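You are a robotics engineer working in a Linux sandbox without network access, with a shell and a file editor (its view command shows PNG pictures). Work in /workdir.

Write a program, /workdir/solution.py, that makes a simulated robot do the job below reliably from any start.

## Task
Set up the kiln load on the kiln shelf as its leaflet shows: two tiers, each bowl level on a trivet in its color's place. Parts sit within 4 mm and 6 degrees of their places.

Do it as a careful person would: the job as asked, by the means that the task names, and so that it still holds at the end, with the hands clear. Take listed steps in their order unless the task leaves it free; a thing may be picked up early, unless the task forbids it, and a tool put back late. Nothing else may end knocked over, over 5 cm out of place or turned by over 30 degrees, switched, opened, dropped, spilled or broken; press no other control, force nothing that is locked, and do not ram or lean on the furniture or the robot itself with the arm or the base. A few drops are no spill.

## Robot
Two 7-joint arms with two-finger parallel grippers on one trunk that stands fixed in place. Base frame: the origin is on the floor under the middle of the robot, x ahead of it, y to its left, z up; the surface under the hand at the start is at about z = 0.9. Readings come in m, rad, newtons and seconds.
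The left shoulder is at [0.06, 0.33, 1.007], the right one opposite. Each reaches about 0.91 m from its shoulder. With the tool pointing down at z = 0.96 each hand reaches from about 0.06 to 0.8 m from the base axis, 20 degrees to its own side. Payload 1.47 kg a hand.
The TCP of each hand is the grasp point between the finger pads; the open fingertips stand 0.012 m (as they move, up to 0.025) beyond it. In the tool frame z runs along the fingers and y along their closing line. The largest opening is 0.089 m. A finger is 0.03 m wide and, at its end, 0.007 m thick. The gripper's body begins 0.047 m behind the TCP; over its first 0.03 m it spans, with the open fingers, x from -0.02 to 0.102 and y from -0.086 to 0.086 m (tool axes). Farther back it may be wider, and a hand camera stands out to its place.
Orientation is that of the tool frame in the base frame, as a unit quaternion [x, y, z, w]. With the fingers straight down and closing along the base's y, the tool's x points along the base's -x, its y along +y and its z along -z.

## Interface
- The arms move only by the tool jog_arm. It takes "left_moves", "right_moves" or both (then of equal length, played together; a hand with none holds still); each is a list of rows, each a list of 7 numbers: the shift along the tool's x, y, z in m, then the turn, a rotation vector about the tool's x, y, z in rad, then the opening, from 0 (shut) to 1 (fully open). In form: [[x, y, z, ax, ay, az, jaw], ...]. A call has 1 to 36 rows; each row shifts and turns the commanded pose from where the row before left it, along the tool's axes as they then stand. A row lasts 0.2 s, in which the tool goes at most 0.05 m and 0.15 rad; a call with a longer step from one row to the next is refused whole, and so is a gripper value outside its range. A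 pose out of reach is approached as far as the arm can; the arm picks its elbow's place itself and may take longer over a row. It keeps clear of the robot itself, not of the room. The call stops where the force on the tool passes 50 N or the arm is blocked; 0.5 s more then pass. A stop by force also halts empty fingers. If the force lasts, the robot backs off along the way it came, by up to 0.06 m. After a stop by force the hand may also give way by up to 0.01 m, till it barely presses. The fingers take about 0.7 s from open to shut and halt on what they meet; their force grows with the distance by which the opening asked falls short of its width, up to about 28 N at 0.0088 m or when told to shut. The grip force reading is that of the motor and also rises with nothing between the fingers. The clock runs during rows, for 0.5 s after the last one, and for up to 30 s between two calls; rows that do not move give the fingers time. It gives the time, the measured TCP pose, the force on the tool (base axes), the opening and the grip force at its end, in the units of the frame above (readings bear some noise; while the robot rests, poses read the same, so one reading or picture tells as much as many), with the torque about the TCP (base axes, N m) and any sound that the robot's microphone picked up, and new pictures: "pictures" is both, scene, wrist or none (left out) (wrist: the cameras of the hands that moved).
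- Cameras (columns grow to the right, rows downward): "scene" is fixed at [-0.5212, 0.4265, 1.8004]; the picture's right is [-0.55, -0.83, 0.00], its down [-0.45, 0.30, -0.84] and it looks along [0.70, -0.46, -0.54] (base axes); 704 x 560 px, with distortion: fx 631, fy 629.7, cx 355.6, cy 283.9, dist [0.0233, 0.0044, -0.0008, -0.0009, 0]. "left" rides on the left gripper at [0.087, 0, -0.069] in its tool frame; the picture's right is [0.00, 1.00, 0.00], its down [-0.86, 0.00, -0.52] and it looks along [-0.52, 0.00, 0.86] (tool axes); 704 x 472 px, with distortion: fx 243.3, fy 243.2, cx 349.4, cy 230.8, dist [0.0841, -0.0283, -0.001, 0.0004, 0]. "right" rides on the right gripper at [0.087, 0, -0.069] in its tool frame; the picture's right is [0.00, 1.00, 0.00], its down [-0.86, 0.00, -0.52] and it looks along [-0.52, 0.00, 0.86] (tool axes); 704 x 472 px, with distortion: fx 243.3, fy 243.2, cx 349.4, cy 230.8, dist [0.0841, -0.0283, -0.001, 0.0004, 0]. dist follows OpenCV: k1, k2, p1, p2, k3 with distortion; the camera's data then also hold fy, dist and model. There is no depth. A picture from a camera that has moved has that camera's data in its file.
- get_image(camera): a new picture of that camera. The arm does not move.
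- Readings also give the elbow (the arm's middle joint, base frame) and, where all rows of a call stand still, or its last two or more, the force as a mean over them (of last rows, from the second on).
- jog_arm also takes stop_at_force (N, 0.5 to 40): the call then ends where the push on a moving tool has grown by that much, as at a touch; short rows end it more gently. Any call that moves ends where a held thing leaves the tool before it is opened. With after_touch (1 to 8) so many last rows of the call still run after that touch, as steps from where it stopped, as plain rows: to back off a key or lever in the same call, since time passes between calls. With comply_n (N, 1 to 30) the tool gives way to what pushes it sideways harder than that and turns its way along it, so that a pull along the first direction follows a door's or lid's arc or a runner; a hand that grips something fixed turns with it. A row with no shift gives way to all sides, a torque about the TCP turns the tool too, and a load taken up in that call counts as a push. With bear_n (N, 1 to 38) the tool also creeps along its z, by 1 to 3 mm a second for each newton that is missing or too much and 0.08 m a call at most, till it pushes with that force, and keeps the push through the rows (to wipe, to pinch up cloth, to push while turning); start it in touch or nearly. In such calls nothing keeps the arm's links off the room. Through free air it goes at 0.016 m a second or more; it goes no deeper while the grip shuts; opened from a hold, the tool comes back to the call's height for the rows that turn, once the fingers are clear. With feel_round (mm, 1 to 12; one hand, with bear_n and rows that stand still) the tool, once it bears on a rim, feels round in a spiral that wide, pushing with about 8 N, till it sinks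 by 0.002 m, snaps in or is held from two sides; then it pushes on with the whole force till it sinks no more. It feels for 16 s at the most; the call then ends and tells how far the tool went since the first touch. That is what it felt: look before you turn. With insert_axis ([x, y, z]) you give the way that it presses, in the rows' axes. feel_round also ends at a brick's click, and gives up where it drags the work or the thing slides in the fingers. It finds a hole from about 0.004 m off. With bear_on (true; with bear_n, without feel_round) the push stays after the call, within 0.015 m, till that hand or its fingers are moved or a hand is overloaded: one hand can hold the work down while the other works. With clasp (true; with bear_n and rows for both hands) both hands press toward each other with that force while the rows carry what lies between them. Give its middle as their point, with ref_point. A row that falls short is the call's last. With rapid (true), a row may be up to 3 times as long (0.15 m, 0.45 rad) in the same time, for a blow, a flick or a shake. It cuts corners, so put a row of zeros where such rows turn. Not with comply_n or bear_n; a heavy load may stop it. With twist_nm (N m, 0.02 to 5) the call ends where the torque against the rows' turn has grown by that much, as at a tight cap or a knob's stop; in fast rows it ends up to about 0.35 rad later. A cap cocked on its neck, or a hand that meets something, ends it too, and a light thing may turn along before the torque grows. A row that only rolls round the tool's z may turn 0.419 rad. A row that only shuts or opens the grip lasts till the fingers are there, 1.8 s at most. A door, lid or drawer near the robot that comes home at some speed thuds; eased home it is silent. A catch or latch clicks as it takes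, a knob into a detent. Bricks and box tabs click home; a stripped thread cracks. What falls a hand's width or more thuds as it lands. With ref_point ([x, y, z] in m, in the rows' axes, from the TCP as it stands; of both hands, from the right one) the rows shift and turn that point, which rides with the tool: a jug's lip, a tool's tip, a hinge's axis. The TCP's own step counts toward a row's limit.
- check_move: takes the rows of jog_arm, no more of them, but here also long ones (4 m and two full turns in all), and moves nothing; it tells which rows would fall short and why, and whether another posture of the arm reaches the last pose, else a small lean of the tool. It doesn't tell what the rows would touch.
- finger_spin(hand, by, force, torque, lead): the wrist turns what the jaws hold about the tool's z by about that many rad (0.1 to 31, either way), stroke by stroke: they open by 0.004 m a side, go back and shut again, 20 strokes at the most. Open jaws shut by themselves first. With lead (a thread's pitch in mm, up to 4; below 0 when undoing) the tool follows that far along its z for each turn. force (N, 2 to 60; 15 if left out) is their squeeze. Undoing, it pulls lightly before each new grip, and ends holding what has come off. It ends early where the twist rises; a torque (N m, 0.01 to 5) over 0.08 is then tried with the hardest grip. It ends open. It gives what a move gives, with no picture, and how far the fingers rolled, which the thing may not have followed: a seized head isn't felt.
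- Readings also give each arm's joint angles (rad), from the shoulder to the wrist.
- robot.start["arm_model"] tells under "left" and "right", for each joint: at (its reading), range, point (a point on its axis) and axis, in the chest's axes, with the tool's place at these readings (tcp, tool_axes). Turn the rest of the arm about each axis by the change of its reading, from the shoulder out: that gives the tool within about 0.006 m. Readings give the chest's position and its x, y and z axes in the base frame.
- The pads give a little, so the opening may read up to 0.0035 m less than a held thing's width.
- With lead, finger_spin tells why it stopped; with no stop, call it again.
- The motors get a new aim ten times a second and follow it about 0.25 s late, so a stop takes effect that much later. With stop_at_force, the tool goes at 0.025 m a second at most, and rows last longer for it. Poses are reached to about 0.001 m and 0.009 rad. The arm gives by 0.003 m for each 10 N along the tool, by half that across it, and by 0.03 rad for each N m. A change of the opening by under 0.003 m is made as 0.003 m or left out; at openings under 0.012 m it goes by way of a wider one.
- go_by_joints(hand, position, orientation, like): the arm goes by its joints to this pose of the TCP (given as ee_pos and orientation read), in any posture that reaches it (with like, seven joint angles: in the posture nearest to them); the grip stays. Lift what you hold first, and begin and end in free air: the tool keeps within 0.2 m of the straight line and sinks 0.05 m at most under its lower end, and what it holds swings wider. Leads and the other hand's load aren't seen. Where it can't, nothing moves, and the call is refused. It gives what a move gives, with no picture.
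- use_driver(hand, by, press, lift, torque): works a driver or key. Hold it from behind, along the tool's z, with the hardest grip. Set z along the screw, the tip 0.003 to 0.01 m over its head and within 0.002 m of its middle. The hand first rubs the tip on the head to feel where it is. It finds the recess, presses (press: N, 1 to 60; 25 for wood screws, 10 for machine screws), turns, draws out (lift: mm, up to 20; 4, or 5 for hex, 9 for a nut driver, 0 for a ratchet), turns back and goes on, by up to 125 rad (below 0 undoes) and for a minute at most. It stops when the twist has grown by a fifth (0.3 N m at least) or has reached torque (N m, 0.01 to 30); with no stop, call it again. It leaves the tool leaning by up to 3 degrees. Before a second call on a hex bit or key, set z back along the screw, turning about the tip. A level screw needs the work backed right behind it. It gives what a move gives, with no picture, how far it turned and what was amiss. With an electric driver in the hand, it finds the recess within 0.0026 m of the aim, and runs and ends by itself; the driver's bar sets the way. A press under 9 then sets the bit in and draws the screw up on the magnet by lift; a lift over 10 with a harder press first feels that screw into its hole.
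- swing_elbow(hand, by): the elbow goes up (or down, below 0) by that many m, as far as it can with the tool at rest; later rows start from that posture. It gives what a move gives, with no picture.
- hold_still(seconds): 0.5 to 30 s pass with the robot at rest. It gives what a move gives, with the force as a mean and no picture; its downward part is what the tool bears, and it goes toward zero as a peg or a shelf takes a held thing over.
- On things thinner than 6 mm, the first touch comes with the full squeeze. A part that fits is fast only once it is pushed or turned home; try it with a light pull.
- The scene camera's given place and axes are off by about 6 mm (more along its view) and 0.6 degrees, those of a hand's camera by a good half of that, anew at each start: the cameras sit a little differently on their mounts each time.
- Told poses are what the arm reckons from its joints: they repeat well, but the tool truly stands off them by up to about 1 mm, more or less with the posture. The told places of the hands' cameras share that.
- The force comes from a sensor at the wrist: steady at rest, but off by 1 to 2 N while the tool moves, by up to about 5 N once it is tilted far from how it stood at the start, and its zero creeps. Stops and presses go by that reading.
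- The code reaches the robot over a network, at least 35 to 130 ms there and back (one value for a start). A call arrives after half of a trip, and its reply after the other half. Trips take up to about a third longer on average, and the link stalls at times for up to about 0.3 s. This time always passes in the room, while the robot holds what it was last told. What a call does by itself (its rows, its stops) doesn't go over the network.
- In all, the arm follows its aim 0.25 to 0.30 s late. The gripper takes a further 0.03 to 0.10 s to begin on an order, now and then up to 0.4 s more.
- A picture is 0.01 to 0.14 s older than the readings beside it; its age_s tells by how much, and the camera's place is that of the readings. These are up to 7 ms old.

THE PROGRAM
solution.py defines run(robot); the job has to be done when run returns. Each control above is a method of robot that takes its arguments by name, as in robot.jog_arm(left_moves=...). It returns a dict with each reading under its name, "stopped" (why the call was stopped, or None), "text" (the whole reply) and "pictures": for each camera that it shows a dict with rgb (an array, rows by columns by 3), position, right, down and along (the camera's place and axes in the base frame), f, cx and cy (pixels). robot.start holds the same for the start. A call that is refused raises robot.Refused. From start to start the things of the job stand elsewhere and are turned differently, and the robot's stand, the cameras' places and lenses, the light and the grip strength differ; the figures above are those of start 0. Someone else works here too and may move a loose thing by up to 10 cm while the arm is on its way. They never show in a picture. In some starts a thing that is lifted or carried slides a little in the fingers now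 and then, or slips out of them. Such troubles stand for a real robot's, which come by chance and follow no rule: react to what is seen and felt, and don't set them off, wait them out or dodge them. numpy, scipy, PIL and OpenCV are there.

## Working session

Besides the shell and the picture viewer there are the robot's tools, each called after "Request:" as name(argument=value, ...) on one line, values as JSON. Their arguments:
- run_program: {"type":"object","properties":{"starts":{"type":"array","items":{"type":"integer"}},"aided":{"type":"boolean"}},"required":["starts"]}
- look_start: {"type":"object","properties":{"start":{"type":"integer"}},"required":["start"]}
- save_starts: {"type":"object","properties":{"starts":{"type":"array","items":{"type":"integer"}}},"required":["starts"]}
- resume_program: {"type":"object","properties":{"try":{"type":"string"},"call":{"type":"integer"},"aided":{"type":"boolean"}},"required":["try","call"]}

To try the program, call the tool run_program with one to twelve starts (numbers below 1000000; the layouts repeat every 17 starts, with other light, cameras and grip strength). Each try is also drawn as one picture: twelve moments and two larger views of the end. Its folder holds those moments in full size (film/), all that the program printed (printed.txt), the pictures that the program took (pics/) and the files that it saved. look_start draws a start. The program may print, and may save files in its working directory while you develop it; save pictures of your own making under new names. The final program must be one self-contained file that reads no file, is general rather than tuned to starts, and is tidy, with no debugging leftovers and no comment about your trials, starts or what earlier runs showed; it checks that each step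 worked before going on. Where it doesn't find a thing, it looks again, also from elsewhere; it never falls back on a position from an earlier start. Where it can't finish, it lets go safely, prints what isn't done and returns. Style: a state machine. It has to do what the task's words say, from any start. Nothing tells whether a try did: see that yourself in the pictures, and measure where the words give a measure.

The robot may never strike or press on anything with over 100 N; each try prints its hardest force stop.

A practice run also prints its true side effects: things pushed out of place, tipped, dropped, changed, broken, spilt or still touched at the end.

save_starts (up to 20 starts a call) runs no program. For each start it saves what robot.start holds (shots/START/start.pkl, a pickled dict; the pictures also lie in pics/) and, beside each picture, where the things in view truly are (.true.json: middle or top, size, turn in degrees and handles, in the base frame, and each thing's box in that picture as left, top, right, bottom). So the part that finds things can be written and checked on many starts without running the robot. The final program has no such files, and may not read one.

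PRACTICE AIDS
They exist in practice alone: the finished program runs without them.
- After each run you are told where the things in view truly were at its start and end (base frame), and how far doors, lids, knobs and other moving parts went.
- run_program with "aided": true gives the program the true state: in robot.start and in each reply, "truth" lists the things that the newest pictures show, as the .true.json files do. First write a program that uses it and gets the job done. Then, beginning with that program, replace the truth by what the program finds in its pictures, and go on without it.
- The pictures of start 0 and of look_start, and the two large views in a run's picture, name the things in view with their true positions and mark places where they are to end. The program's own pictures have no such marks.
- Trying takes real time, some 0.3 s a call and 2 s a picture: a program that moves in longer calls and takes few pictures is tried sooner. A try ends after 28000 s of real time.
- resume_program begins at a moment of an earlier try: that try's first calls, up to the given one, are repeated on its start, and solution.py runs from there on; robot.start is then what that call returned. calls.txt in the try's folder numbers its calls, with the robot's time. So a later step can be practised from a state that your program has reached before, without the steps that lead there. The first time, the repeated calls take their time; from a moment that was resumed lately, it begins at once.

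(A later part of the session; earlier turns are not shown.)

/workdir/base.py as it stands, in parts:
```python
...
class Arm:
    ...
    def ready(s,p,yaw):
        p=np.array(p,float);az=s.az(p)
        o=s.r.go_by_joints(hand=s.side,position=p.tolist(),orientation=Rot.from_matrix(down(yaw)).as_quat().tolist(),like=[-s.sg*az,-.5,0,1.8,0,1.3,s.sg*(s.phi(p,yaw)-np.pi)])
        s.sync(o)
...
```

View /workdir/v.png

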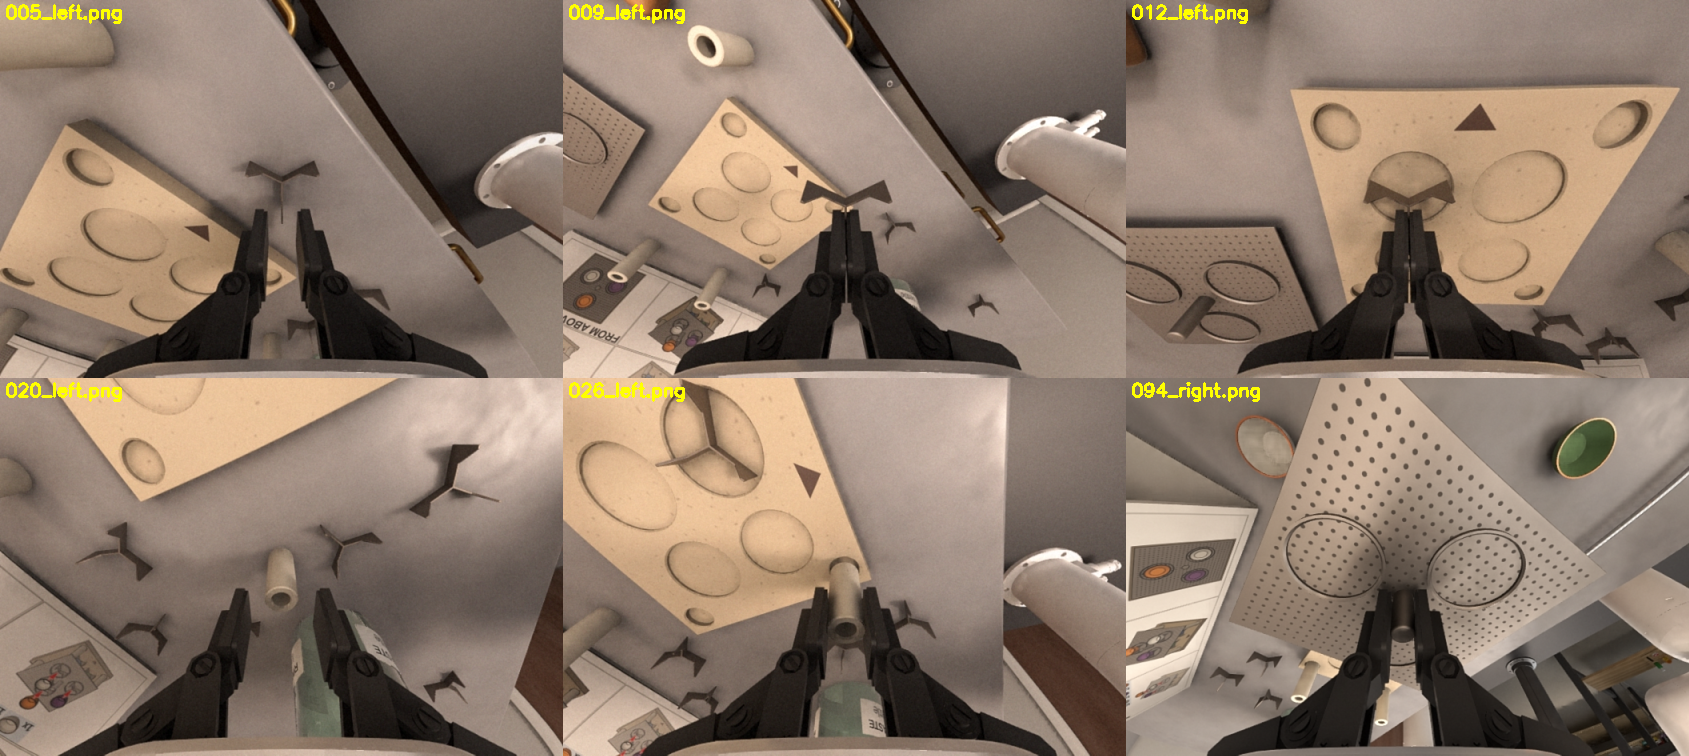

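```bash
mkdir -p /workdir/src && cd /workdir/src && cat > a_head.py <<'E'
"""Set up a two-tier kiln load on the kiln shelf, as its leaflet shows.

Every thing is found by fitting its outline to the pictures of the hand cameras. A state machine
then fills the leaflet's places in order: it plans a grasp, looks, picks, looks at the part in the
hand, sets it down by touch and checks the result. Lengths are in metres, angles in radians.
"""
from dataclasses import dataclass
from enum import Enum, auto
from functools import lru_cache
from itertools import product

import cv2
import numpy as np
from scipy.ndimage import maximum_filter
from scipy.optimize import linear_sum_assignment
from scipy.spatial.transform import Rotation

MM = 0.001
TURN = 2 * np.pi
THIRD = TURN / 3
UP = np.array([0.0, 0.0, 1.0])


# ------------------------------------------------------------------------------------------------
# Frames
# ------------------------------------------------------------------------------------------------

def frame(position=(0, 0, 0), rotation=np.eye(3)):
    pose = np.eye(4)
    pose[:3, :3], pose[:3, 3] = rotation, position
    return pose


def spin(vector):
    return Rotation.from_rotvec(vector).as_matrix()


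def level(x=0.0, y=0.0, z=0.0, yaw=0.0):
    cos, sin = np.cos(yaw), np.sin(yaw)
    return frame((x, y, z), [[cos, -sin, 0], [sin, cos, 0], [0, 0, 1]])


def inverse(pose):
    return frame(-pose[:3, :3].T @ pose[:3, 3], pose[:3, :3].T)


def apply(pose, points):
    return np.asarray(points) @ pose[:3, :3].T + pose[:3, 3]


def raised(pose, height):
    return frame(height * UP) @ pose


def nudged(pose, step, axes=np.eye(3)):
    """The pose, shifted by step[:3] and turned about its origin by step[3:], in the given axes."""
    return frame(pose[:3, 3] + axes @ step[:3], spin(axes @ step[3:]) @ pose[:3, :3])


def heading(pose):
    return np.arctan2(pose[1, 0], pose[0, 0])


def tilt(pose):
    return np.arccos(np.clip(pose[2, 2], -1, 1))


def apart(first, second):
    """The horizontal distance between two poses."""
    return np.linalg.norm(first[:2, 3] - second[:2, 3])


def wrap(angle, period=TURN):
    return (angle + period / 2) % period - period / 2


def unit(vectors):
    return vectors / (np.linalg.norm(vectors, axis=-1, keepdims=True) + 1e-12)


def span(half, step):
    """Values from -half to half, zero among them."""
    count = int(round(half / step))
    return np.arange(-count, count + 1) * step

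E
cat > b_shapes.py <<'E'

# ------------------------------------------------------------------------------------------------
# The things: sizes and outlines. The origin of each lies in the middle of its underside.
# ------------------------------------------------------------------------------------------------

SHELF_HALF, SHELF_HEIGHT, POCKET_DEPTH, SOCKET_DEPTH = 90 * MM, 14 * MM, 2 * MM, 5 * MM
DECK_HALF, DECK_PLATE, DECK_RING, KNOB_RADIUS, KNOB_TOP = 86 * MM, 10.7 * MM, 27.5 * MM, 7 * MM, 40 * MM
DECK_RINGS = [48 * MM * np.array([np.cos(k * THIRD), np.sin(k * THIRD)]) for k in range(3)]
DECK_DOTS = (np.arange(24) - 11.5) * 6.83 * MM
PIN_LENGTH = 9 * MM
WING = np.array([[1, 0], [25, 0], [25, 20], [23.5, 20], [15, 8], [1, 8]]) * MM
WING_THICKNESS, TRIVET_RADIUS, TRIVET_HEIGHT, TRIVET_SEAT = 1.4 * MM, 25 * MM, 20 * MM, 8 * MM
BOWL_RADIUS, BOWL_HEIGHT, BOWL_RIM = 22 * MM, 20 * MM, 1.4 * MM
POST_RADIUS, POST_BORE, POST_HEIGHT = 11 * MM, 6 * MM, 55 * MM
JAR_RADIUS, JAR_HEIGHT = 50 * MM, 125 * MM
LEAFLET_WIDTH, LEAFLET_LENGTH, LEAFLET_SLOPE = 0.425, 0.302, np.radians(60)

# What grows toward the left of an edge, as weights of red, green and blue; ANY is any change.
LIGHT = np.ones(3) / 3
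DARK = -LIGHT
TAN = np.array([0.7, 0.7, -0.4])
ANY = np.zeros(3)


def edge(points, tangents, contrast):
    """Rows of point, tangent and contrast."""
    return np.hstack([points, np.broadcast_to(tangents, points.shape),
                      np.broadcast_to(contrast, points.shape)])


def line(start, end, step, contrast):
    start, end = np.asarray(start, float), np.asarray(end, float)
    count = max(1, int(np.linalg.norm(end - start) / step))
    shares = (np.arange(count)[:, None] + 0.5) / count
    return edge(start + shares * (end - start), unit(end - start), contrast)


def polygon(corners, step, contrast):
    return np.vstack([line(a, b, step, contrast) for a, b in zip(corners, np.roll(corners, -1, 0))])


def square(half, z, step, contrast):
    return polygon([(-half, -half, z), (half, -half, z), (half, half, z), (-half, half, z)], step, contrast)


def circle(radius, z, count, contrast):
    angles = np.arange(count) * TURN / count
    cos, sin = np.cos(angles), np.sin(angles)
    return edge(np.c_[radius * cos, radius * sin, np.full(count, z)], np.c_[-sin, cos, 0 * sin], contrast)


def facing(ring, eye, radius):
    """Which points of a ring round the z axis lie on the side of a cylinder that the eye sees."""
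    return ring[:, :2] @ eye[:2] > radius ** 2


def flanks(radius, low, high, eye, step):
    """The two lines that bound a cylinder round the z axis, as the eye sees it."""
    distance = np.hypot(*eye[:2])
    if distance < 1.5 * radius:
        return np.zeros((0, 9))
    angles = np.arctan2(eye[1], eye[0]) + np.array([-1, 1]) * np.arccos(radius / distance)
    feet = radius * np.c_[np.cos(angles), np.sin(angles)]
    return np.vstack([line((*foot, low), (*foot, high), step, ANY) for foot in feet])


@lru_cache
def shelf_edges():
    mark = np.array([[-72, -10.6, 14], [-72, 10.6, 14], [-84.5, 0, 14]]) * MM
    return np.vstack([square(SHELF_HALF, SHELF_HEIGHT, 5 * MM, TAN), polygon(mark, 1.5 * MM, DARK)])


@lru_cache
def deck_edges():
    dot = circle(1.25 * MM, DECK_PLATE, 4, DARK)
    dots = [dot[index % 4] + np.r_[x, y, np.zeros(7)]
            for index, (x, y) in enumerate(product(DECK_DOTS, DECK_DOTS[:-1]))
            if np.hypot(x, y) > 15 * MM]
    return np.vstack([dots, square(DECK_HALF, DECK_PLATE, 5 * MM, ANY)])


def trivet_edges(eye):
    faces = []
    for index in range(3):
        wing = level(yaw=index * THIRD)
        side = np.sign(wing[:3, 1] @ eye)
        if abs(wing[:3, 1] @ eye) < 0.12 * np.linalg.norm(eye):
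            continue
        corners = apply(wing, np.c_[WING[:, 0], np.full(len(WING), side * WING_THICKNESS / 2), WING[:, 1]])
        faces += [line(a, b, 2 * MM, side * LIGHT) for a, b in zip(corners, corners[1:])]
    return np.vstack(faces) if faces else np.zeros((0, 9))


def bowl_edges(eye):
    return circle(BOWL_RADIUS - BOWL_RIM / 2, BOWL_HEIGHT, 48, ANY)


def post_edges(eye):
    top, foot = circle(POST_RADIUS, POST_HEIGHT, 24, ANY), circle(POST_RADIUS, 0, 24, ANY)
    return np.vstack([circle(POST_BORE, POST_HEIGHT, 24, DARK), top, foot[facing(foot, eye, POST_RADIUS)],
                      flanks(POST_RADIUS, 3 * MM, POST_HEIGHT - 3 * MM, eye, 5 * MM)])


def jar_edges(eye):
    lid = circle(JAR_RADIUS, JAR_HEIGHT, 60, ANY)
    return np.vstack([lid[~facing(lid, eye, JAR_RADIUS)], flanks(JAR_RADIUS, 0.02, 0.09, eye, 8 * MM)])


def leaflet_edges(eye):
    half = LEAFLET_WIDTH / 2
    back, top = LEAFLET_LENGTH * np.cos(LEAFLET_SLOPE), LEAFLET_LENGTH * np.sin(LEAFLET_SLOPE)
    return polygon([(0, half, 0), (0, -half, 0), (back, -half, top), (back, half, top)], 10 * MM, LIGHT)


OUTLINES = {"shelf": lambda eye: shelf_edges(), "deck": lambda eye: deck_edges(), "trivet": trivet_edges,
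            "bowl": bowl_edges, "post": post_edges, "jar": jar_edges, "leaflet": leaflet_edges}


# ------------------------------------------------------------------------------------------------
# The hand's shape, in the tool frame
# ------------------------------------------------------------------------------------------------

FULL_OPENING = 0.089


def fingertip(opening):
    """How far the fingertips stand beyond the TCP."""
    return np.sqrt(0.055 ** 2 - (opening / 2 - 0.0089) ** 2) - 0.0295


def block(low, high=None):
    """The eight corners of a block, from its near and far face, each (x0, x1, y0, y1, z)."""
    return np.array([(x, y, face[4]) for face in (low, high) for x in face[:2] for y in face[2:4]])


def finger_blocks(opening):
    inner, tip = opening / 2 / MM, fingertip(opening) / MM
    finger = [block((-15.5, 15.5, inner, inner + 7, tip), (-15.5, 15.5, inner, inner + 7, tip - 17)),
              block((-15.5, 15.5, inner, inner + 12, tip - 17), (-15.5, 15.5, inner, inner + 14, tip - 38)),
              block((-18, 18, inner, inner + 17, tip - 38), (-20, 20, inner, inner + 48, tip - 62)),
              block((-20, 20, inner, inner + 48, tip - 62), (-20, 20, 10, min(86, inner + 50), -60))]
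    return [corners * (MM, side * MM, MM) for corners in finger for side in (1, -1)]

E
cat > c_see.py <<'E'

# ------------------------------------------------------------------------------------------------
# Pictures
# ------------------------------------------------------------------------------------------------

class View:
    """A picture from a hand camera. The correction of the camera's mount is shared by its views."""

    def __init__(self, picture, mount, tool, opening):
        left, _, right = np.linalg.svd(np.array([picture[key] for key in ("right", "down", "along")]).T)
        self.told = frame(picture["position"], left @ right)
        self.mount, self.tool, self.opening = mount, tool, opening
        self.focal = np.array([picture["f"], picture.get("fy", picture["f"])])
        self.centre = np.array([picture["cx"], picture["cy"]])
        self.dist = picture.get("dist", np.zeros(5))
        self.rgb = np.asarray(picture["rgb"], np.float32)
        self.blurs, self.maps = {}, {}
        self.update()

    def update(self):
        """Take over the mount's correction and mark what the hand hides."""
        self.pose = self.told @ nudged(np.eye(4), self.mount)
        self.eye = self.pose[:3, 3]
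        hidden = np.zeros(self.rgb.shape[:2], np.uint8)
        for corners in finger_blocks(self.opening):
            pixels = self.project(apply(self.tool, corners))
            cv2.fillConvexPoly(hidden, cv2.convexHull(pixels.round().astype(np.int32)), 1)
        hidden[int(0.84 * len(hidden)):] = hidden[0] = hidden[:, 0] = hidden[:, -1] = 1
        self.free = 1 - cv2.dilate(hidden, np.ones((5, 5), np.uint8))

    def project(self, points):
        local = (points - self.eye) @ self.pose[:3, :3]
        depth = np.maximum(local[..., 2], 1e-3)
        x, y = local[..., 0] / depth, local[..., 1] / depth
        k1, k2, p1, p2 = self.dist[:4]
        square_radius = np.minimum(x * x + y * y, 3.2)
        gain = 1 + square_radius * (k1 + k2 * square_radius)
        return self.centre + self.focal * np.stack(
            [x * gain + 2 * p1 * x * y + p2 * (square_radius + 2 * x * x),
             y * gain + 2 * p2 * x * y + p1 * (square_radius + 2 * y * y)], -1)

    def sample(self, image, pixels, how=cv2.INTER_LINEAR):
        flat = np.clip(pixels, -9, 9999).astype(np.float32).reshape(pixels.shape[0], -1, 2)
        return cv2.remap(image, flat, None, how).reshape(pixels.shape[:-1] + image.shape[2:])

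    def sees(self, pixels):
        return self.sample(self.free, pixels, cv2.INTER_NEAREST) > 0

    def covers(self, points, reach=0.42):
        """Which points are in the picture, near and seen from well above."""
        rays = self.eye - points
        distance = np.linalg.norm(rays, axis=-1)
        return self.sees(self.project(points)) & (distance < reach) & (rays[..., 2] > 0.45 * distance)

    def blurred(self, width):
        if width not in self.blurs:
            self.blurs[width] = cv2.GaussianBlur(self.rgb, (0, 0), width)
        return self.blurs[width]

    def feature(self, name):
        """A map of the picture: how much darker than its surroundings, or how much of an edge."""
        if not self.maps:
            image = self.blurred(0.8)
            grey = image.mean(2) + 10
            slopes = [cv2.Sobel(image, -1, *order) / 8 for order in ((1, 0), (0, 1))]
            slope = np.sqrt(sum((part ** 2).mean(2) for part in slopes))
            around = cv2.morphologyEx(grey, cv2.MORPH_CLOSE, np.ones((27, 27), np.uint8))
            self.maps = {"edge": np.tanh(15 * slope / grey), "dark": np.tanh(3 * (1 - grey / around))}
        return self.maps[name]

    def locate(self, points, tangents):
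        """The pixels of edge points, and the picture's directions along them and to their left."""
        pixels = self.project(points)
        along = unit(self.project(points + 1e-4 * tangents) - pixels)
        return pixels, along, along[..., ::-1] * (1, -1)


def contrast_of(change, wanted):
    """How well changes of colour agree with the wanted ones."""
    return np.where(wanted.any(-1), (change * wanted).sum(-1), np.sqrt((change ** 2).mean(-1)))


def outline_in(view, kind, pose):
    return OUTLINES[kind](apply(inverse(pose), view.eye))


def rate(kind, poses, views, blur=0.8):
    """For each of some similar poses, how well the pictures show the outline there: up to 1."""
    poses = np.asarray(poses)
    total, count = np.zeros(len(poses)), np.zeros(len(poses))
    for view in views:
        edges = outline_in(view, kind, poses[len(poses) // 2])
        if len(edges) == 0:
            continue
        turned = poses[:, :3, :3].transpose(0, 2, 1)
        pixels, _, left = view.locate(edges[:, :3] @ turned + poses[:, None, :3, 3], edges[:, 3:6] @ turned)
        ahead, behind = (view.sample(view.blurred(blur), pixels + side * 1.3 * blur * left) for side in (1, -1))
        change = (ahead - behind) / ((ahead + behind).mean(-1, keepdims=True) / 2 + 10)
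        seen = view.sees(pixels)
        total += (np.tanh(7 * contrast_of(change, edges[:, 6:])) * seen).sum(1)
        count += seen.sum(1)
    return total / (count + 10)


def search(kind, pose, views, steps, axes=np.eye(3), blur=1.5):
    """The best pose on a grid round a guess. steps maps an index of nudged's step to its values."""
    grid = np.zeros((int(np.prod([len(values) for values in steps.values()])), 6))
    grid[:, list(steps)] = list(product(*steps.values()))
    poses = np.tile(pose, (len(grid), 1, 1))
    poses[:, :3, 3] += grid[:, :3] @ axes.T
    poses[:, :3, :3] = spin(grid[:, 3:] @ axes.T) @ pose[:3, :3]
    return poses[np.argmax(rate(kind, poses, views, blur))]


def measure_edges(view, kind, pose, reach):
    """Seek the outline's points in the picture, within reach pixels to either side.

    Gives the points found, how far in pixels each lies off, and how that changes as the point moves.
    """
    edges = outline_in(view, kind, pose)
    if len(edges) == 0:
        return np.zeros((0, 3)), np.zeros(0), np.zeros((0, 3))
    points = apply(pose, edges[:, :3])
    pixels, along, left = view.locate(points, edges[:, 3:6] @ pose[:3, :3].T)
    offsets = span(reach + 1.5, 0.5)
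    across = pixels[:, None] + offsets[:, None] * left[:, None]
    profile = sum(view.sample(view.blurred(0.6), across + slide * along[:, None], cv2.INTER_CUBIC)
                  for slide in (-0.6, 0.6)) / 2
    change = (profile[:, 2:] - profile[:, :-2]) / (profile.mean((1, 2), keepdims=True) + 10)
    strength = contrast_of(change, edges[:, None, 6:])
    if kind == "bowl":
        rim = BOWL_RIM * view.focal[0] / np.linalg.norm(pose[:3, 3] - view.eye)
        strength = cv2.GaussianBlur(strength, (0, 0), sigmaX=1.1 * rim, sigmaY=1e-3)
    offsets = offsets[1:-1]
    best = 1 + np.argmax((strength * np.exp(-0.5 * (offsets / (reach + 1)) ** 2))[:, 1:-1], 1)
    before, peak, after = (strength[np.arange(len(best)), best + shift] for shift in (-1, 0, 1))
    fraction = np.clip(0.5 * (before - after) / np.minimum(before - 2 * peak + after, -1e-9), -1, 1)
    off = offsets[best] + 0.5 * fraction
    found = (peak > 0.02) & view.sees(pixels) & view.sees(pixels + off[:, None] * left)
    slopes = np.stack([((view.project(points + 1e-4 * axis) - pixels) * left).sum(1) / 1e-4
                       for axis in np.eye(3)], 1)
    return points[found], off[found], slopes[found]


def motion_rows(points, slopes, origin, axes):
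    """How edge offsets change with a shift and a turn about the origin, in the given axes."""
    return np.hstack([slopes @ axes, np.cross(points - origin, slopes) @ axes])


def solve(rows, offsets, state, spread):
    """A robust least-squares step for a state whose entries should stay within their spread."""
    prior = np.diag(1 / np.square(spread))
    step, rest = np.zeros(len(state)), offsets
    for _ in range(6):
        scale = max(0.35, 1.5 * np.median(np.abs(rest))) if len(rest) else 1.0
        weights = 1 / (1 + (rest / scale) ** 2)
        step = np.linalg.solve(rows.T @ (rows * weights[:, None]) + prior,
                               rows.T @ (weights * offsets) - prior @ state)
        rest = offsets - rows @ step
    return step


def fit(kind, pose, views, spread, axes=np.eye(3), reaches=(3, 2, 1.5, 1)):
    """Fit an outline to the pictures. spread tells how far each entry of nudged's step may go."""
    state = np.zeros(6)
    for reach in reaches:
        now = nudged(pose, state, axes)
        points, offsets, slopes = map(np.concatenate, zip(*(measure_edges(view, kind, now, reach)
                                                            for view in views)))
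        state += solve(motion_rows(points, slopes, now[:3, 3], axes), offsets, state, spread)
    return nudged(pose, state, axes)


def calibrate(shelf, views, mounts):
    """Fit the shelf's pose and the corrections of the cameras' mounts together."""
    spread = np.r_[0.02, 0.02, 0.004, 1e-6, 1e-6, 0.1, np.tile(np.repeat([0.8 * MM, 0.002], 3), len(mounts))]
    state = np.r_[np.zeros(6), np.concatenate(mounts)]
    for reach in (8, 5, 3, 2, 1.5):
        now = nudged(shelf, state[:6])
        rows, offsets = [], []
        for view in views:
            points, off, slopes = measure_edges(view, "shelf", now, reach)
            camera = -motion_rows(points, slopes, view.eye, view.pose[:3, :3])
            rows.append(np.hstack([motion_rows(points, slopes, now[:3, 3], np.eye(3))]
                                  + [camera * (view.mount is mount) for mount in mounts]))
            offsets.append(off)
        state += solve(np.vstack(rows), np.concatenate(offsets), state, spread)
        for mount, values in zip(mounts, state[6:].reshape(-1, 6)):
            mount[:] = values
        for view in views:
            view.update()
    return nudged(shelf, state[:6])


# ------------------------------------------------------------------------------------------------
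# Finding things
# ------------------------------------------------------------------------------------------------

def band(values, low, high):
    return (values >= low) & (values <= high)


def ring_pattern(distance, width):
    return np.abs(distance) < width, band(np.abs(distance), 2.5 * width, 4.5 * width)


def shelf_pattern(x, y):
    pockets = np.hypot(np.abs(x) - 33 * MM, np.abs(y) - 33 * MM) - 27 * MM
    sides = np.maximum(np.abs(x), np.abs(y)) - SHELF_HALF
    return ring_pattern(np.minimum(np.abs(pockets), np.abs(sides)), 3 * MM)


def deck_pattern(x, y):
    return ring_pattern(np.min([np.hypot(x - a, y - b) for a, b in DECK_RINGS], 0) - DECK_RING, 2.2 * MM)


def trivet_pattern(x, y):
    radius = np.hypot(x, y)
    aside = radius * np.abs(np.sin(wrap(np.arctan2(y, x), THIRD)))
    return (aside < 1.6 * MM) & (radius < 24 * MM), (aside > 9 * MM) & (radius < 30 * MM)


def post_pattern(x, y):
    radius = np.hypot(x, y)
    return radius < 5 * MM, band(radius, 7 * MM, 11 * MM)


@dataclass(frozen=True)
class Pattern:
    """How a kind of thing looks from above: where a feature at some height is high, and where low."""
    feature: str
    height: float
    regions: object
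    size: float
    cell: float
    yaws: tuple = (0.0,)


PATTERNS = {
    "shelf": Pattern("edge", SHELF_HEIGHT, shelf_pattern, 0.14, 3 * MM, tuple(np.arange(30) * TURN / 120)),
    "deck": Pattern("edge", DECK_PLATE + MM, deck_pattern, 0.09, 2 * MM, tuple(np.arange(30) * TURN / 90)),
    "trivet": Pattern("dark", 4 * MM, trivet_pattern, 0.03, 1.5 * MM, tuple(np.arange(12) * TURN / 36)),
    "post": Pattern("dark", POST_HEIGHT, post_pattern, 0.012, 1.5 * MM),
    "bowl": Pattern("edge", BOWL_HEIGHT, lambda x, y: ring_pattern(np.hypot(x, y) - 21.3 * MM, 1.6 * MM),
                    0.03, 1.5 * MM),
    "jar": Pattern("edge", JAR_HEIGHT, lambda x, y: ring_pattern(np.hypot(x, y) - JAR_RADIUS, 3 * MM),
                   0.066, 3 * MM)}


def mosaic(views, feature, points):
    """The mean of a feature over the views that cover the points, and how many do."""
    total, count = np.zeros(points.shape[:-1], np.float32), np.zeros(points.shape[:-1], np.float32)
    for view in views:
        if view.covers(points[::8, ::8]).any():
            covered = view.covers(points)
            total += covered * view.sample(view.feature(feature), view.project(points))
            count += covered
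    return total / (count + 0.5), count


def candidates(kind, views, area, floor, most):
    """The most likely poses of a kind of thing that stands at the height floor in (x0, x1, y0, y1)."""
    pattern = PATTERNS[kind]
    xs, ys = (np.arange(low - pattern.size, high + pattern.size, pattern.cell)
              for low, high in (area[:2], area[2:]))
    points = np.stack(np.broadcast_arrays(xs[:, None], ys, floor + pattern.height), -1)
    image, _ = mosaic(views, pattern.feature, points)
    x, y = np.meshgrid(*[span(pattern.size, pattern.cell)] * 2, indexing="ij")
    responses = []
    for yaw in pattern.yaws:
        high, low = pattern.regions(x * np.cos(yaw) + y * np.sin(yaw), y * np.cos(yaw) - x * np.sin(yaw))
        responses.append(cv2.filter2D(image, -1, np.float32(high / high.sum() - low / low.sum())))
    response = np.max(responses, 0) * band(xs, *area[:2])[:, None] * band(ys, *area[2:])
    peaks = np.argwhere((response == maximum_filter(response, int(0.02 / pattern.cell))) & (response > 0.02))
    peaks = sorted(map(tuple, peaks), key=lambda peak: -response[peak])[:most]
    return [level(xs[i], ys[j], floor, pattern.yaws[np.argmax([each[i, j] for each in responses])])
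            for i, j in peaks]


def views_of(kind, pose, views, most=5):
    """The nearest views that show a thing."""
    middle = apply(pose, [[0, 0, PATTERNS[kind].height]])
    showing = [view for view in views if view.covers(middle)[0]]
    return sorted(showing, key=lambda view: np.linalg.norm(view.eye - middle))[:most]

E
cd /workdir; cat > build.sh <<'E'
#!/bin/bash
cd /workdir; cat src/[a-z]_*.py > lib.py
E
chmod +x build.sh; ./build.sh
cat > dev.py <<'E'
import json,glob,time,sys,os,pickle
from lib import *
np.set_printoptions(precision=4,suppress=True,linewidth=200)
MT={'left':[.085,-.0008,-.069],'right':[.0867,-.0007,-.0692]}
def load(f,mounts,opening=.089):
    c=json.load(open(f[:-4]+'.json'));c['rgb']=cv2.imread(f)[...,::-1];h='left' if 'left' in f else 'right'
    R=np.array([c['right'],c['down'],c['along']]).T;u,_,v=np.linalg.svd(R)
    m=frame(MT[h],np.array([[0,1,0],[-.8555,0,-.5178],[-.5178,0,.8555]]).T)
    v=View(c,mounts[h=='right'],frame(c['position'],u@v)@inverse(m),opening);v.f=f;return v
def survey(n):
    d='runs/%s_start%d/pics/'%('008' if n<9 else '009',n);mounts=[np.zeros(6),np.zeros(6)]
    return [load(f,mounts) for f in sorted(glob.glob(d+'*t.png')) if '/000' not in f],mounts
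def truth(n):
    T={}
    for f in glob.glob('shots/%d/pics/*.true.json'%n):
        for t in json.load(open(f))['things']:T[(t['name'],tuple(t['centre']))]=t
    out=[]
    for t in T.values():
        k=t['name'].split()[-1];y=np.radians(t['yaw']+90);c=np.array(t['centre'])
        if k=='trivet':c[:2]-=.0063*np.array([np.cos(y),np.sin(y)])
        out.append((k,t['name'].split()[0],level(c[0],c[1],.9,y)))
    return out
def draw(v,items,scale=1):
    im=cv2.resize(np.uint8(v.rgb[...,::-1]),None,fx=scale,fy=scale,interpolation=cv2.INTER_CUBIC)
    for k,T in items:
        e=outline_in(v,k,T);p=v.project(apply(T,e[:,:3]))
        if len(p):
          for q,s in zip(p,v.sees(p)):
            if abs(q).max()<3000:cv2.circle(im,tuple(np.int32(((q+.5)*scale-.5)*16)),10,(0,255,0) if s else (0,0,255),-1,16,4)
    return im
def tile(ims,cols,f='v.png'):
    h=max(i.shape[0] for i in ims);w=max(i.shape[1] for i in ims)
    ims=[cv2.copyMakeBorder(i,0,h-i.shape[0],0,w-i.shape[1],0) for i in ims]
    while len(ims)%cols:ims.append(ims[0]*0)
    cv2.imwrite(f,np.vstack([np.hstack(ims[i:i+cols]) for i in range(0,len(ims),cols)]))
E
cat > t5.py <<'E'
from dev import *
AREA=(.2,.86,-.82,.52)
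cal={}
for n in range(17):
    t0=time.time();vs,mounts=survey(n);tr=truth(n)
    cs=candidates('shelf',vs,(.25,.7,-.4,.2),.9,3)
    sh=cs[0];v=views_of('shelf',sh,vs,12)
    sh=calibrate(sh,v,mounts)
    r=rate('shelf',[sh@level(yaw=k*TURN/4) for k in range(4)],v);sh=sh@level(yaw=np.argmax(r)*TURN/4)
    sh=calibrate(sh,v,mounts)
    T=[t for t in tr if t[0]=='shelf'][0][2]
    print(n,len(v),np.round((sh[:3,3]-T[:3,3])*1e3,1),round(np.degrees(wrap(heading(sh)-heading(T))),1),r.round(2),np.round(np.r_[mounts[0],mounts[1]]*1e3,1),'%.1fs'%(time.time()-t0))
    cal[n]=(sh,mounts)
pickle.dump(cal,open('cal.pkl','wb'))
E
python t5.py
```

```text
0 8 [ 1.  -1.8 -3.9] 0.3 [0.89 0.7  0.7  0.71] [ 3.3 -0.7 -1.2 -0.   4.5 -0.1  1.5  1.8 -0.4 -5.   1.8 -2.2] 0.8s
1 7 [ 0.3 -1.2 -0.7] 0.5 [0.79 0.75 0.75 0.94] [ 2.4 -4.   1.3  3.8  2.7 -1.3  1.9  2.8 -1.9 -5.6  2.6  1.4] 0.7s
2 7 [-0.   0.3 -2.3] -0.4 [0.75 0.75 0.77 0.93] [ 0.7  1.9 -1.6 -5.8  6.1 -0.4 -2.   1.8  0.6 -2.3  1.1  0.7] 0.7s
3 7 [ 0.5 -0.4 -0.6] -0.0 [0.92 0.71 0.71 0.73] [-0.3 -0.6 -0.5  2.8 -0.4  2.5  0.7  0.1  0.3 -1.2  5.4  0.5] 0.6s
4 7 [ 0.2 -0.7 -1.4] -0.0 [0.92 0.74 0.72 0.75] [ 2.5 -0.1 -4.4  1.6  5.2 -4.9  3.2 -1.8  0.7  3.3  4.3  0.6] 0.6s
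5 7 [0.  0.1 2. ] 0.2 [0.9  0.74 0.73 0.74] [-0.8  0.2  4.2 -1.8 -1.3  0.   0.3  1.4  2.4  0.2  1.1  4.1] 0.6s
6 6 [-0.3 -0.3 -4.5] 0.1 [0.73 0.91 0.7  0.75] [ 0.8 -2.6  1.5  6.1 -3.3 -1.   0.7 -1.5 -5.1 -0.9  2.  -0.1] 0.6s
7 7 [0.3 0.9 0.5] -0.0 [0.95 0.76 0.75 0.78] [ 1.9 -2.4  0.4  3.9  2.8 -5.1  3.   0.6 -0.7  2.2  1.1  1.6] 0.6s
8 7 [-0.1 -0.4  0.7] 0.1 [0.94 0.74 0.74 0.74] [-0.1 -0.8 -0.6  3.5  0.7  2.7  1.8 -0.1  1.8 -1.1  2.6  2. ] 0.6s
9 7 [-0.3 -1.6 -1. ] 0.2 [0.94 0.75 0.73 0.73] [ 1.3 -0.7  1.1 -0.8 -0.2  2.4 -1.   2.8  1.1 -5.9 -4.3  5.2] 0.6s
10 7 [ 1.3 -0.1 -5.5] -0.4 [0.77 0.77 0.77 0.95] [-0.  -2.6 -1.3  4.4  1.6  8.4 -0.5 -2.5 -3.7  4.1  1.7  2.2] 0.6s
11 7 [-0.9 -0.2 -0.4] -0.4 [0.93 0.73 0.75 0.75] [ 2.7 -1.1 -1.6 -0.4  4.5 -3.3  1.1 -1.6 -0.   0.9  2.8  5.5] 0.6s
12 7 [-0.1 -0.6 -0.8] -0.0 [0.92 0.77 0.74 0.73] [-0.4  2.2 -0.7 -2.9 -3.1 -1.  -0.6 -0.7  1.8  1.2 -1.6  1.8] 0.6s
13 7 [ 0.3 -0.3 -2.6] -0.0 [0.71 0.69 0.89 0.74] [-1.1 -2.1 -5.1  3.1 -0.5  2.1  0.8 -0.8  0.1  0.6  0.   2.3] 0.6s
14 7 [ 0.6  0.9 -1.3] 0.4 [0.94 0.74 0.74 0.74] [ 1.3  0.3 -3.2 -0.5  5.1 -2.3  0.1 -0.6  1.3 -0.4 -1.7 -0.2] 0.6s
15 7 [-0.5  0.5  1.8] -0.2 [0.72 0.91 0.73 0.75] [ 0.5  1.  -1.8 -0.6 -0.4 -1.7 -0.3 -0.5  3.5 -0.4  1.6 -1.4] 0.6s
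16 8 [-0.5 -0.7 -1.9] -0.2 [0.79 0.92 0.75 0.75] [ 0.2 -0.2 -3.6 -0.7  3.  -4.3  3.5  0.8  0.7 -1.5  3.9  0.3] 0.6s
```

Request:
save_starts(starts=[17,35,1000,5003,77777,123456,999999])

```text
shots/17: start.pkl, pics/000_scene.true.json, pics/000_right.true.json, pics/000_left.true.json
shots/35: start.pkl, pics/000_scene.true.json, pics/000_right.true.json, pics/000_left.true.json
shots/1000: start.pkl, pics/000_scene.true.json, pics/000_right.true.json, pics/000_left.true.json
shots/5003: start.pkl, pics/000_scene.true.json, pics/000_right.true.json, pics/000_left.true.json
shots/77777: start.pkl, pics/000_scene.true.json, pics/000_right.true.json, pics/000_left.true.json
shots/123456: start.pkl, pics/000_scene.true.json, pics/000_right.true.json, pics/000_left.true.json
shots/999999: start.pkl, pics/000_scene.true.json, pics/000_right.true.json, pics/000_left.true.json
```

```bash
cd /workdir; python - <<'E'
from dev import *
for n in [17,35,1000,5003,77777,123456,999999]:
    for m in (n,n%17):
        t=json.load(open('shots/%d/pics/000_scene.true.json'%m))['things'];s=pickle.load(open('shots/%d/start.pkl'%m,'rb'))
        print(m,[(x['name'][-5:],x['centre'],x['yaw']) for x in t[:2]],t[0]['foot_top_z'],s['chest position'],s['left_ee_pos'],s['pictures']['left']['f'])
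E
sed -i 's/spread = np.r_\[0.02, 0.02, 0.004,/spread = np.r_[0.02, 0.02, 0.1 * MM,/' src/c_see.py; ./build.sh; python t5.py
```

```text
17 [('shelf', [0.437, -0.004, 0.907], -82.0), (' post', [0.489, 0.204, 0.927], -161.0)] [0.9, 0.914] [-0.0001, 0.0, 1.0072] [0.3569, 0.1611, 1.1492] 243.3
0 [('shelf', [0.437, -0.004, 0.907], -82.0), (' post', [0.489, 0.204, 0.927], -161.0)] [0.9, 0.914] [0.0003, -0.0, 1.007] [0.3315, 0.2085, 1.197] 243.3
35 [('shelf', [0.543, -0.105, 0.907], -93.0), (' post', [0.679, -0.195, 0.927], -174.0)] [0.9, 0.914] [0.0, 0.0001, 1.0072] [0.3471, 0.1829, 1.2375] 243.3
1 [('shelf', [0.543, -0.105, 0.907], -93.0), (' post', [0.679, -0.195, 0.927], -174.0)] [0.9, 0.914] [0.0, 0.0002, 1.007] [0.4016, 0.2302, 1.2107] 243.3
1000 [('shelf', [0.442, -0.082, 0.907], -91.0), (' post', [0.306, 0.033, 0.927], 74.0)] [0.9, 0.914] [-0.0001, 0.0001, 1.007] [0.3105, 0.2386, 1.1544] 243.3
14 [('shelf', [0.442, -0.082, 0.907], -91.0), (' post', [0.306, 0.033, 0.927], 74.0)] [0.9, 0.914] [-0.0001, 0.0003, 1.0069] [0.3308, 0.2094, 1.2011] 243.3
5003 [('shelf', [0.51, -0.062, 0.907], -90.0), (' post', [0.467, 0.079, 0.927], -52.0)] [0.9, 0.914] [-0.0001, 0.0, 1.0073] [0.3626, 0.1476, 1.1924] 243.3
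5 [('shelf', [0.51, -0.062, 0.907], -90.0), (' post', [0.467, 0.079, 0.927], -52.0)] [0.9, 0.914] [-0.0, 0.0001, 1.0069] [0.3646, 0.1428, 1.2406] 243.3
77777 [('shelf', [0.514, -0.19, 0.907], -96.0), (' post', [0.432, 0.048, 0.927], 140.0)] [0.9, 0.914] [0.0, -0.0001, 1.0071] [0.3828, 0.0809, 1.1588] 243.3
2 [('shelf', [0.514, -0.19, 0.907], -96.0), (' post', [0.432, 0.048, 0.927], 140.0)] [0.9, 0.914] [0.0, 0.0, 1.007] [0.3198, 0.021, 1.2157] 243.3
123456 [('shelf', [0.514, -0.19, 0.907], -96.0), (' post', [0.432, 0.048, 0.927], 140.0)] [0.9, 0.914] [-0.0001, -0.0001, 1.0071] [0.38, 0.0935, 1.1706] 243.3
2 [('shelf', [0.514, -0.19, 0.907], -96.0), (' post', [0.432, 0.048, 0.927], 140.0)] [0.9, 0.914] [0.0, 0.0, 1.007] [0.3198, 0.021, 1.2157] 243.3
999999 [('shelf', [0.415, 0.005, 0.907], -90.0), (' post', [0.436, 0.178, 0.927], -172.0)] [0.9, 0.914] [-0.0001, 0.0001, 1.007] [0.3353, 0.202, 1.2007] 243.3
8 [('shelf', [0.415, 0.005, 0.907], -90.0), (' post', [0.436, 0.178, 0.927], -172.0)] [0.9, 0.914] [-0.0001, -0.0003, 1.0069] [0.4036, 0.2264, 1.15] 243.3
0 8 [ 0.8 -1.7 -0.3] 0.3 [0.91 0.72 0.72 0.73] [ 3.5 -0.1 -4.1 -1.8  3.5 -2.5  1.2  3.2 -3.4 -6.4  2.6 -2.4] 0.9s
1 7 [ 0.2 -1.1 -0.1] 0.5 [0.79 0.76 0.76 0.94] [ 2.4 -3.9  0.9  3.6  2.7 -1.5  1.9  3.2 -2.4 -5.3  2.7  1.1] 0.9s
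2 7 [-0.2  0.3 -0.2] -0.3 [0.76 0.76 0.78 0.95] [ 0.5  2.5 -3.6 -6.3  6.6 -1.  -2.   2.8 -0.8 -2.9  1.4 -0.7] 0.7s
3 7 [ 0.5 -0.4 -0.1] 0.0 [0.92 0.71 0.71 0.74] [-0.4 -0.5 -0.9  2.6 -0.3  2.2  0.7  0.3 -0.1 -1.3  5.6  0.3] 0.7s
4 7 [ 0.1 -0.7 -0.1] -0.0 [0.93 0.74 0.73 0.75] [ 2.5 -0.  -5.6  0.7  5.  -5.2  3.  -1.1 -0.1  3.2  5.   0.1] 0.7s
5 7 [0.1 0.2 0.1] 0.2 [0.92 0.75 0.75 0.75] [-0.7 -0.2  5.9 -1.1 -2.   1.5  0.4  0.9  4.2  0.2  0.8  3.9] 0.7s
6 6 [-0.3 -0.3 -0.2] 0.3 [0.74 0.92 0.71 0.76] [ 1.3 -1.7  0.2  5.   0.1 -2.6  0.2  0.  -8.2 -2.4  3.7 -0. ] 0.7s
7 7 [0.4 0.9 0. ] -0.1 [0.95 0.76 0.75 0.78] [ 2.  -2.5  0.8  4.1  2.7 -4.9  3.   0.4 -0.4  2.3  0.9  2. ] 0.7s
8 7 [-0.  -0.4  0.1] 0.1 [0.94 0.74 0.74 0.74] [-0.2 -1.  -0.1  3.8  0.9  3.3  1.9 -0.4  2.2 -1.   2.5  1.8] 0.8s
9 7 [-0.3 -1.6 -0.1] 0.2 [0.94 0.75 0.73 0.73] [ 1.4 -0.5  0.3 -1.3 -0.2  1.8 -1.   3.2  0.3 -5.9 -4.2  5.1] 0.8s
10 7 [-0.3 -0.2 -0.3] -0.3 [0.71 0.71 0.71 0.88] [ 1.4 -1.3 -2.9  3.7 -0.5  3.  -0.1 -0.5 -7.7  2.1 -0.1  0.9] 0.7s
11 7 [-1.  -0.2 -0. ] -0.4 [0.93 0.73 0.75 0.75] [ 2.7 -1.  -1.9 -0.6  4.7 -3.5  1.1 -1.4 -0.3  0.8  2.9  5.4] 0.7s
12 7 [-0.2 -0.6 -0.1] -0.0 [0.92 0.77 0.74 0.73] [-0.5  2.4 -1.3 -3.3 -2.8 -1.1 -0.7 -0.3  1.3  1.4 -1.3  1.5] 0.7s
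13 7 [ 0.  -0.3 -0.1] -0.0 [0.63 0.61 0.79 0.66] [-0.4 -1.6 -3.4  2.8 -1.6  1.2  0.6  0.2 -1.8  0.1  0.6  2.3] 0.7s
14 7 [ 0.5  0.8 -0.2] 0.5 [0.94 0.74 0.74 0.74] [ 1.5  0.6 -4.2 -1.   4.8 -3.  -0.  -0.1  0.4 -0.5 -1.3 -0.3] 0.8s
15 7 [-0.1  0.4  0.2] -0.1 [0.73 0.92 0.73 0.75] [-0.   0.7  0.3 -0.3  1.4 -3.1  0.1 -0.9  4.8  0.7  1.2 -1.9] 0.7s
16 8 [-0.8 -0.7 -0.2] -0.2 [0.79 0.93 0.75 0.75] [ 0.6  0.  -4.9 -2.   2.7 -4.9  3.5  1.3 -0.7 -2.3  3.7 -0. ] 0.8s
```

```bash
cd /workdir; cat > t6.py <<'E'
from dev import *
cal=pickle.load(open('cal.pkl','rb'));n=int(sys.argv[1])
vs,mounts=survey(n);sh,m=cal[n]
for a,b in zip(mounts,m):a[:]=b
for v in vs:v.update()
ims=[]
for v in views_of('shelf',sh,vs,12):
    im=draw(v,[('shelf',sh)],2);c=np.int32(v.project(sh[:3,3])*2);im=cv2.copyMakeBorder(im,300,300,300,300,0)[c[1]+50:c[1]+550,c[0]+50:c[0]+550];ims.append(im)
    p,o,s=measure_edges(v,'shelf',sh,2);print(v.f[-13:],len(o),np.median(abs(o)).round(2),rate('shelf',[sh],[v]))
tile(ims,4)
E
python t6.py 13
```

```text
020_right.png 119 0.06 [0.8876]
/006_left.png 119 0.35 [0.6071]
018_right.png 178 0.16 [0.8732]
022_right.png 178 0.13 [0.9159]
/007_left.png 159 0.65 [0.6669]
/009_left.png 165 0.53 [0.6329]
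017_right.png 149 0.11 [0.8652]
```

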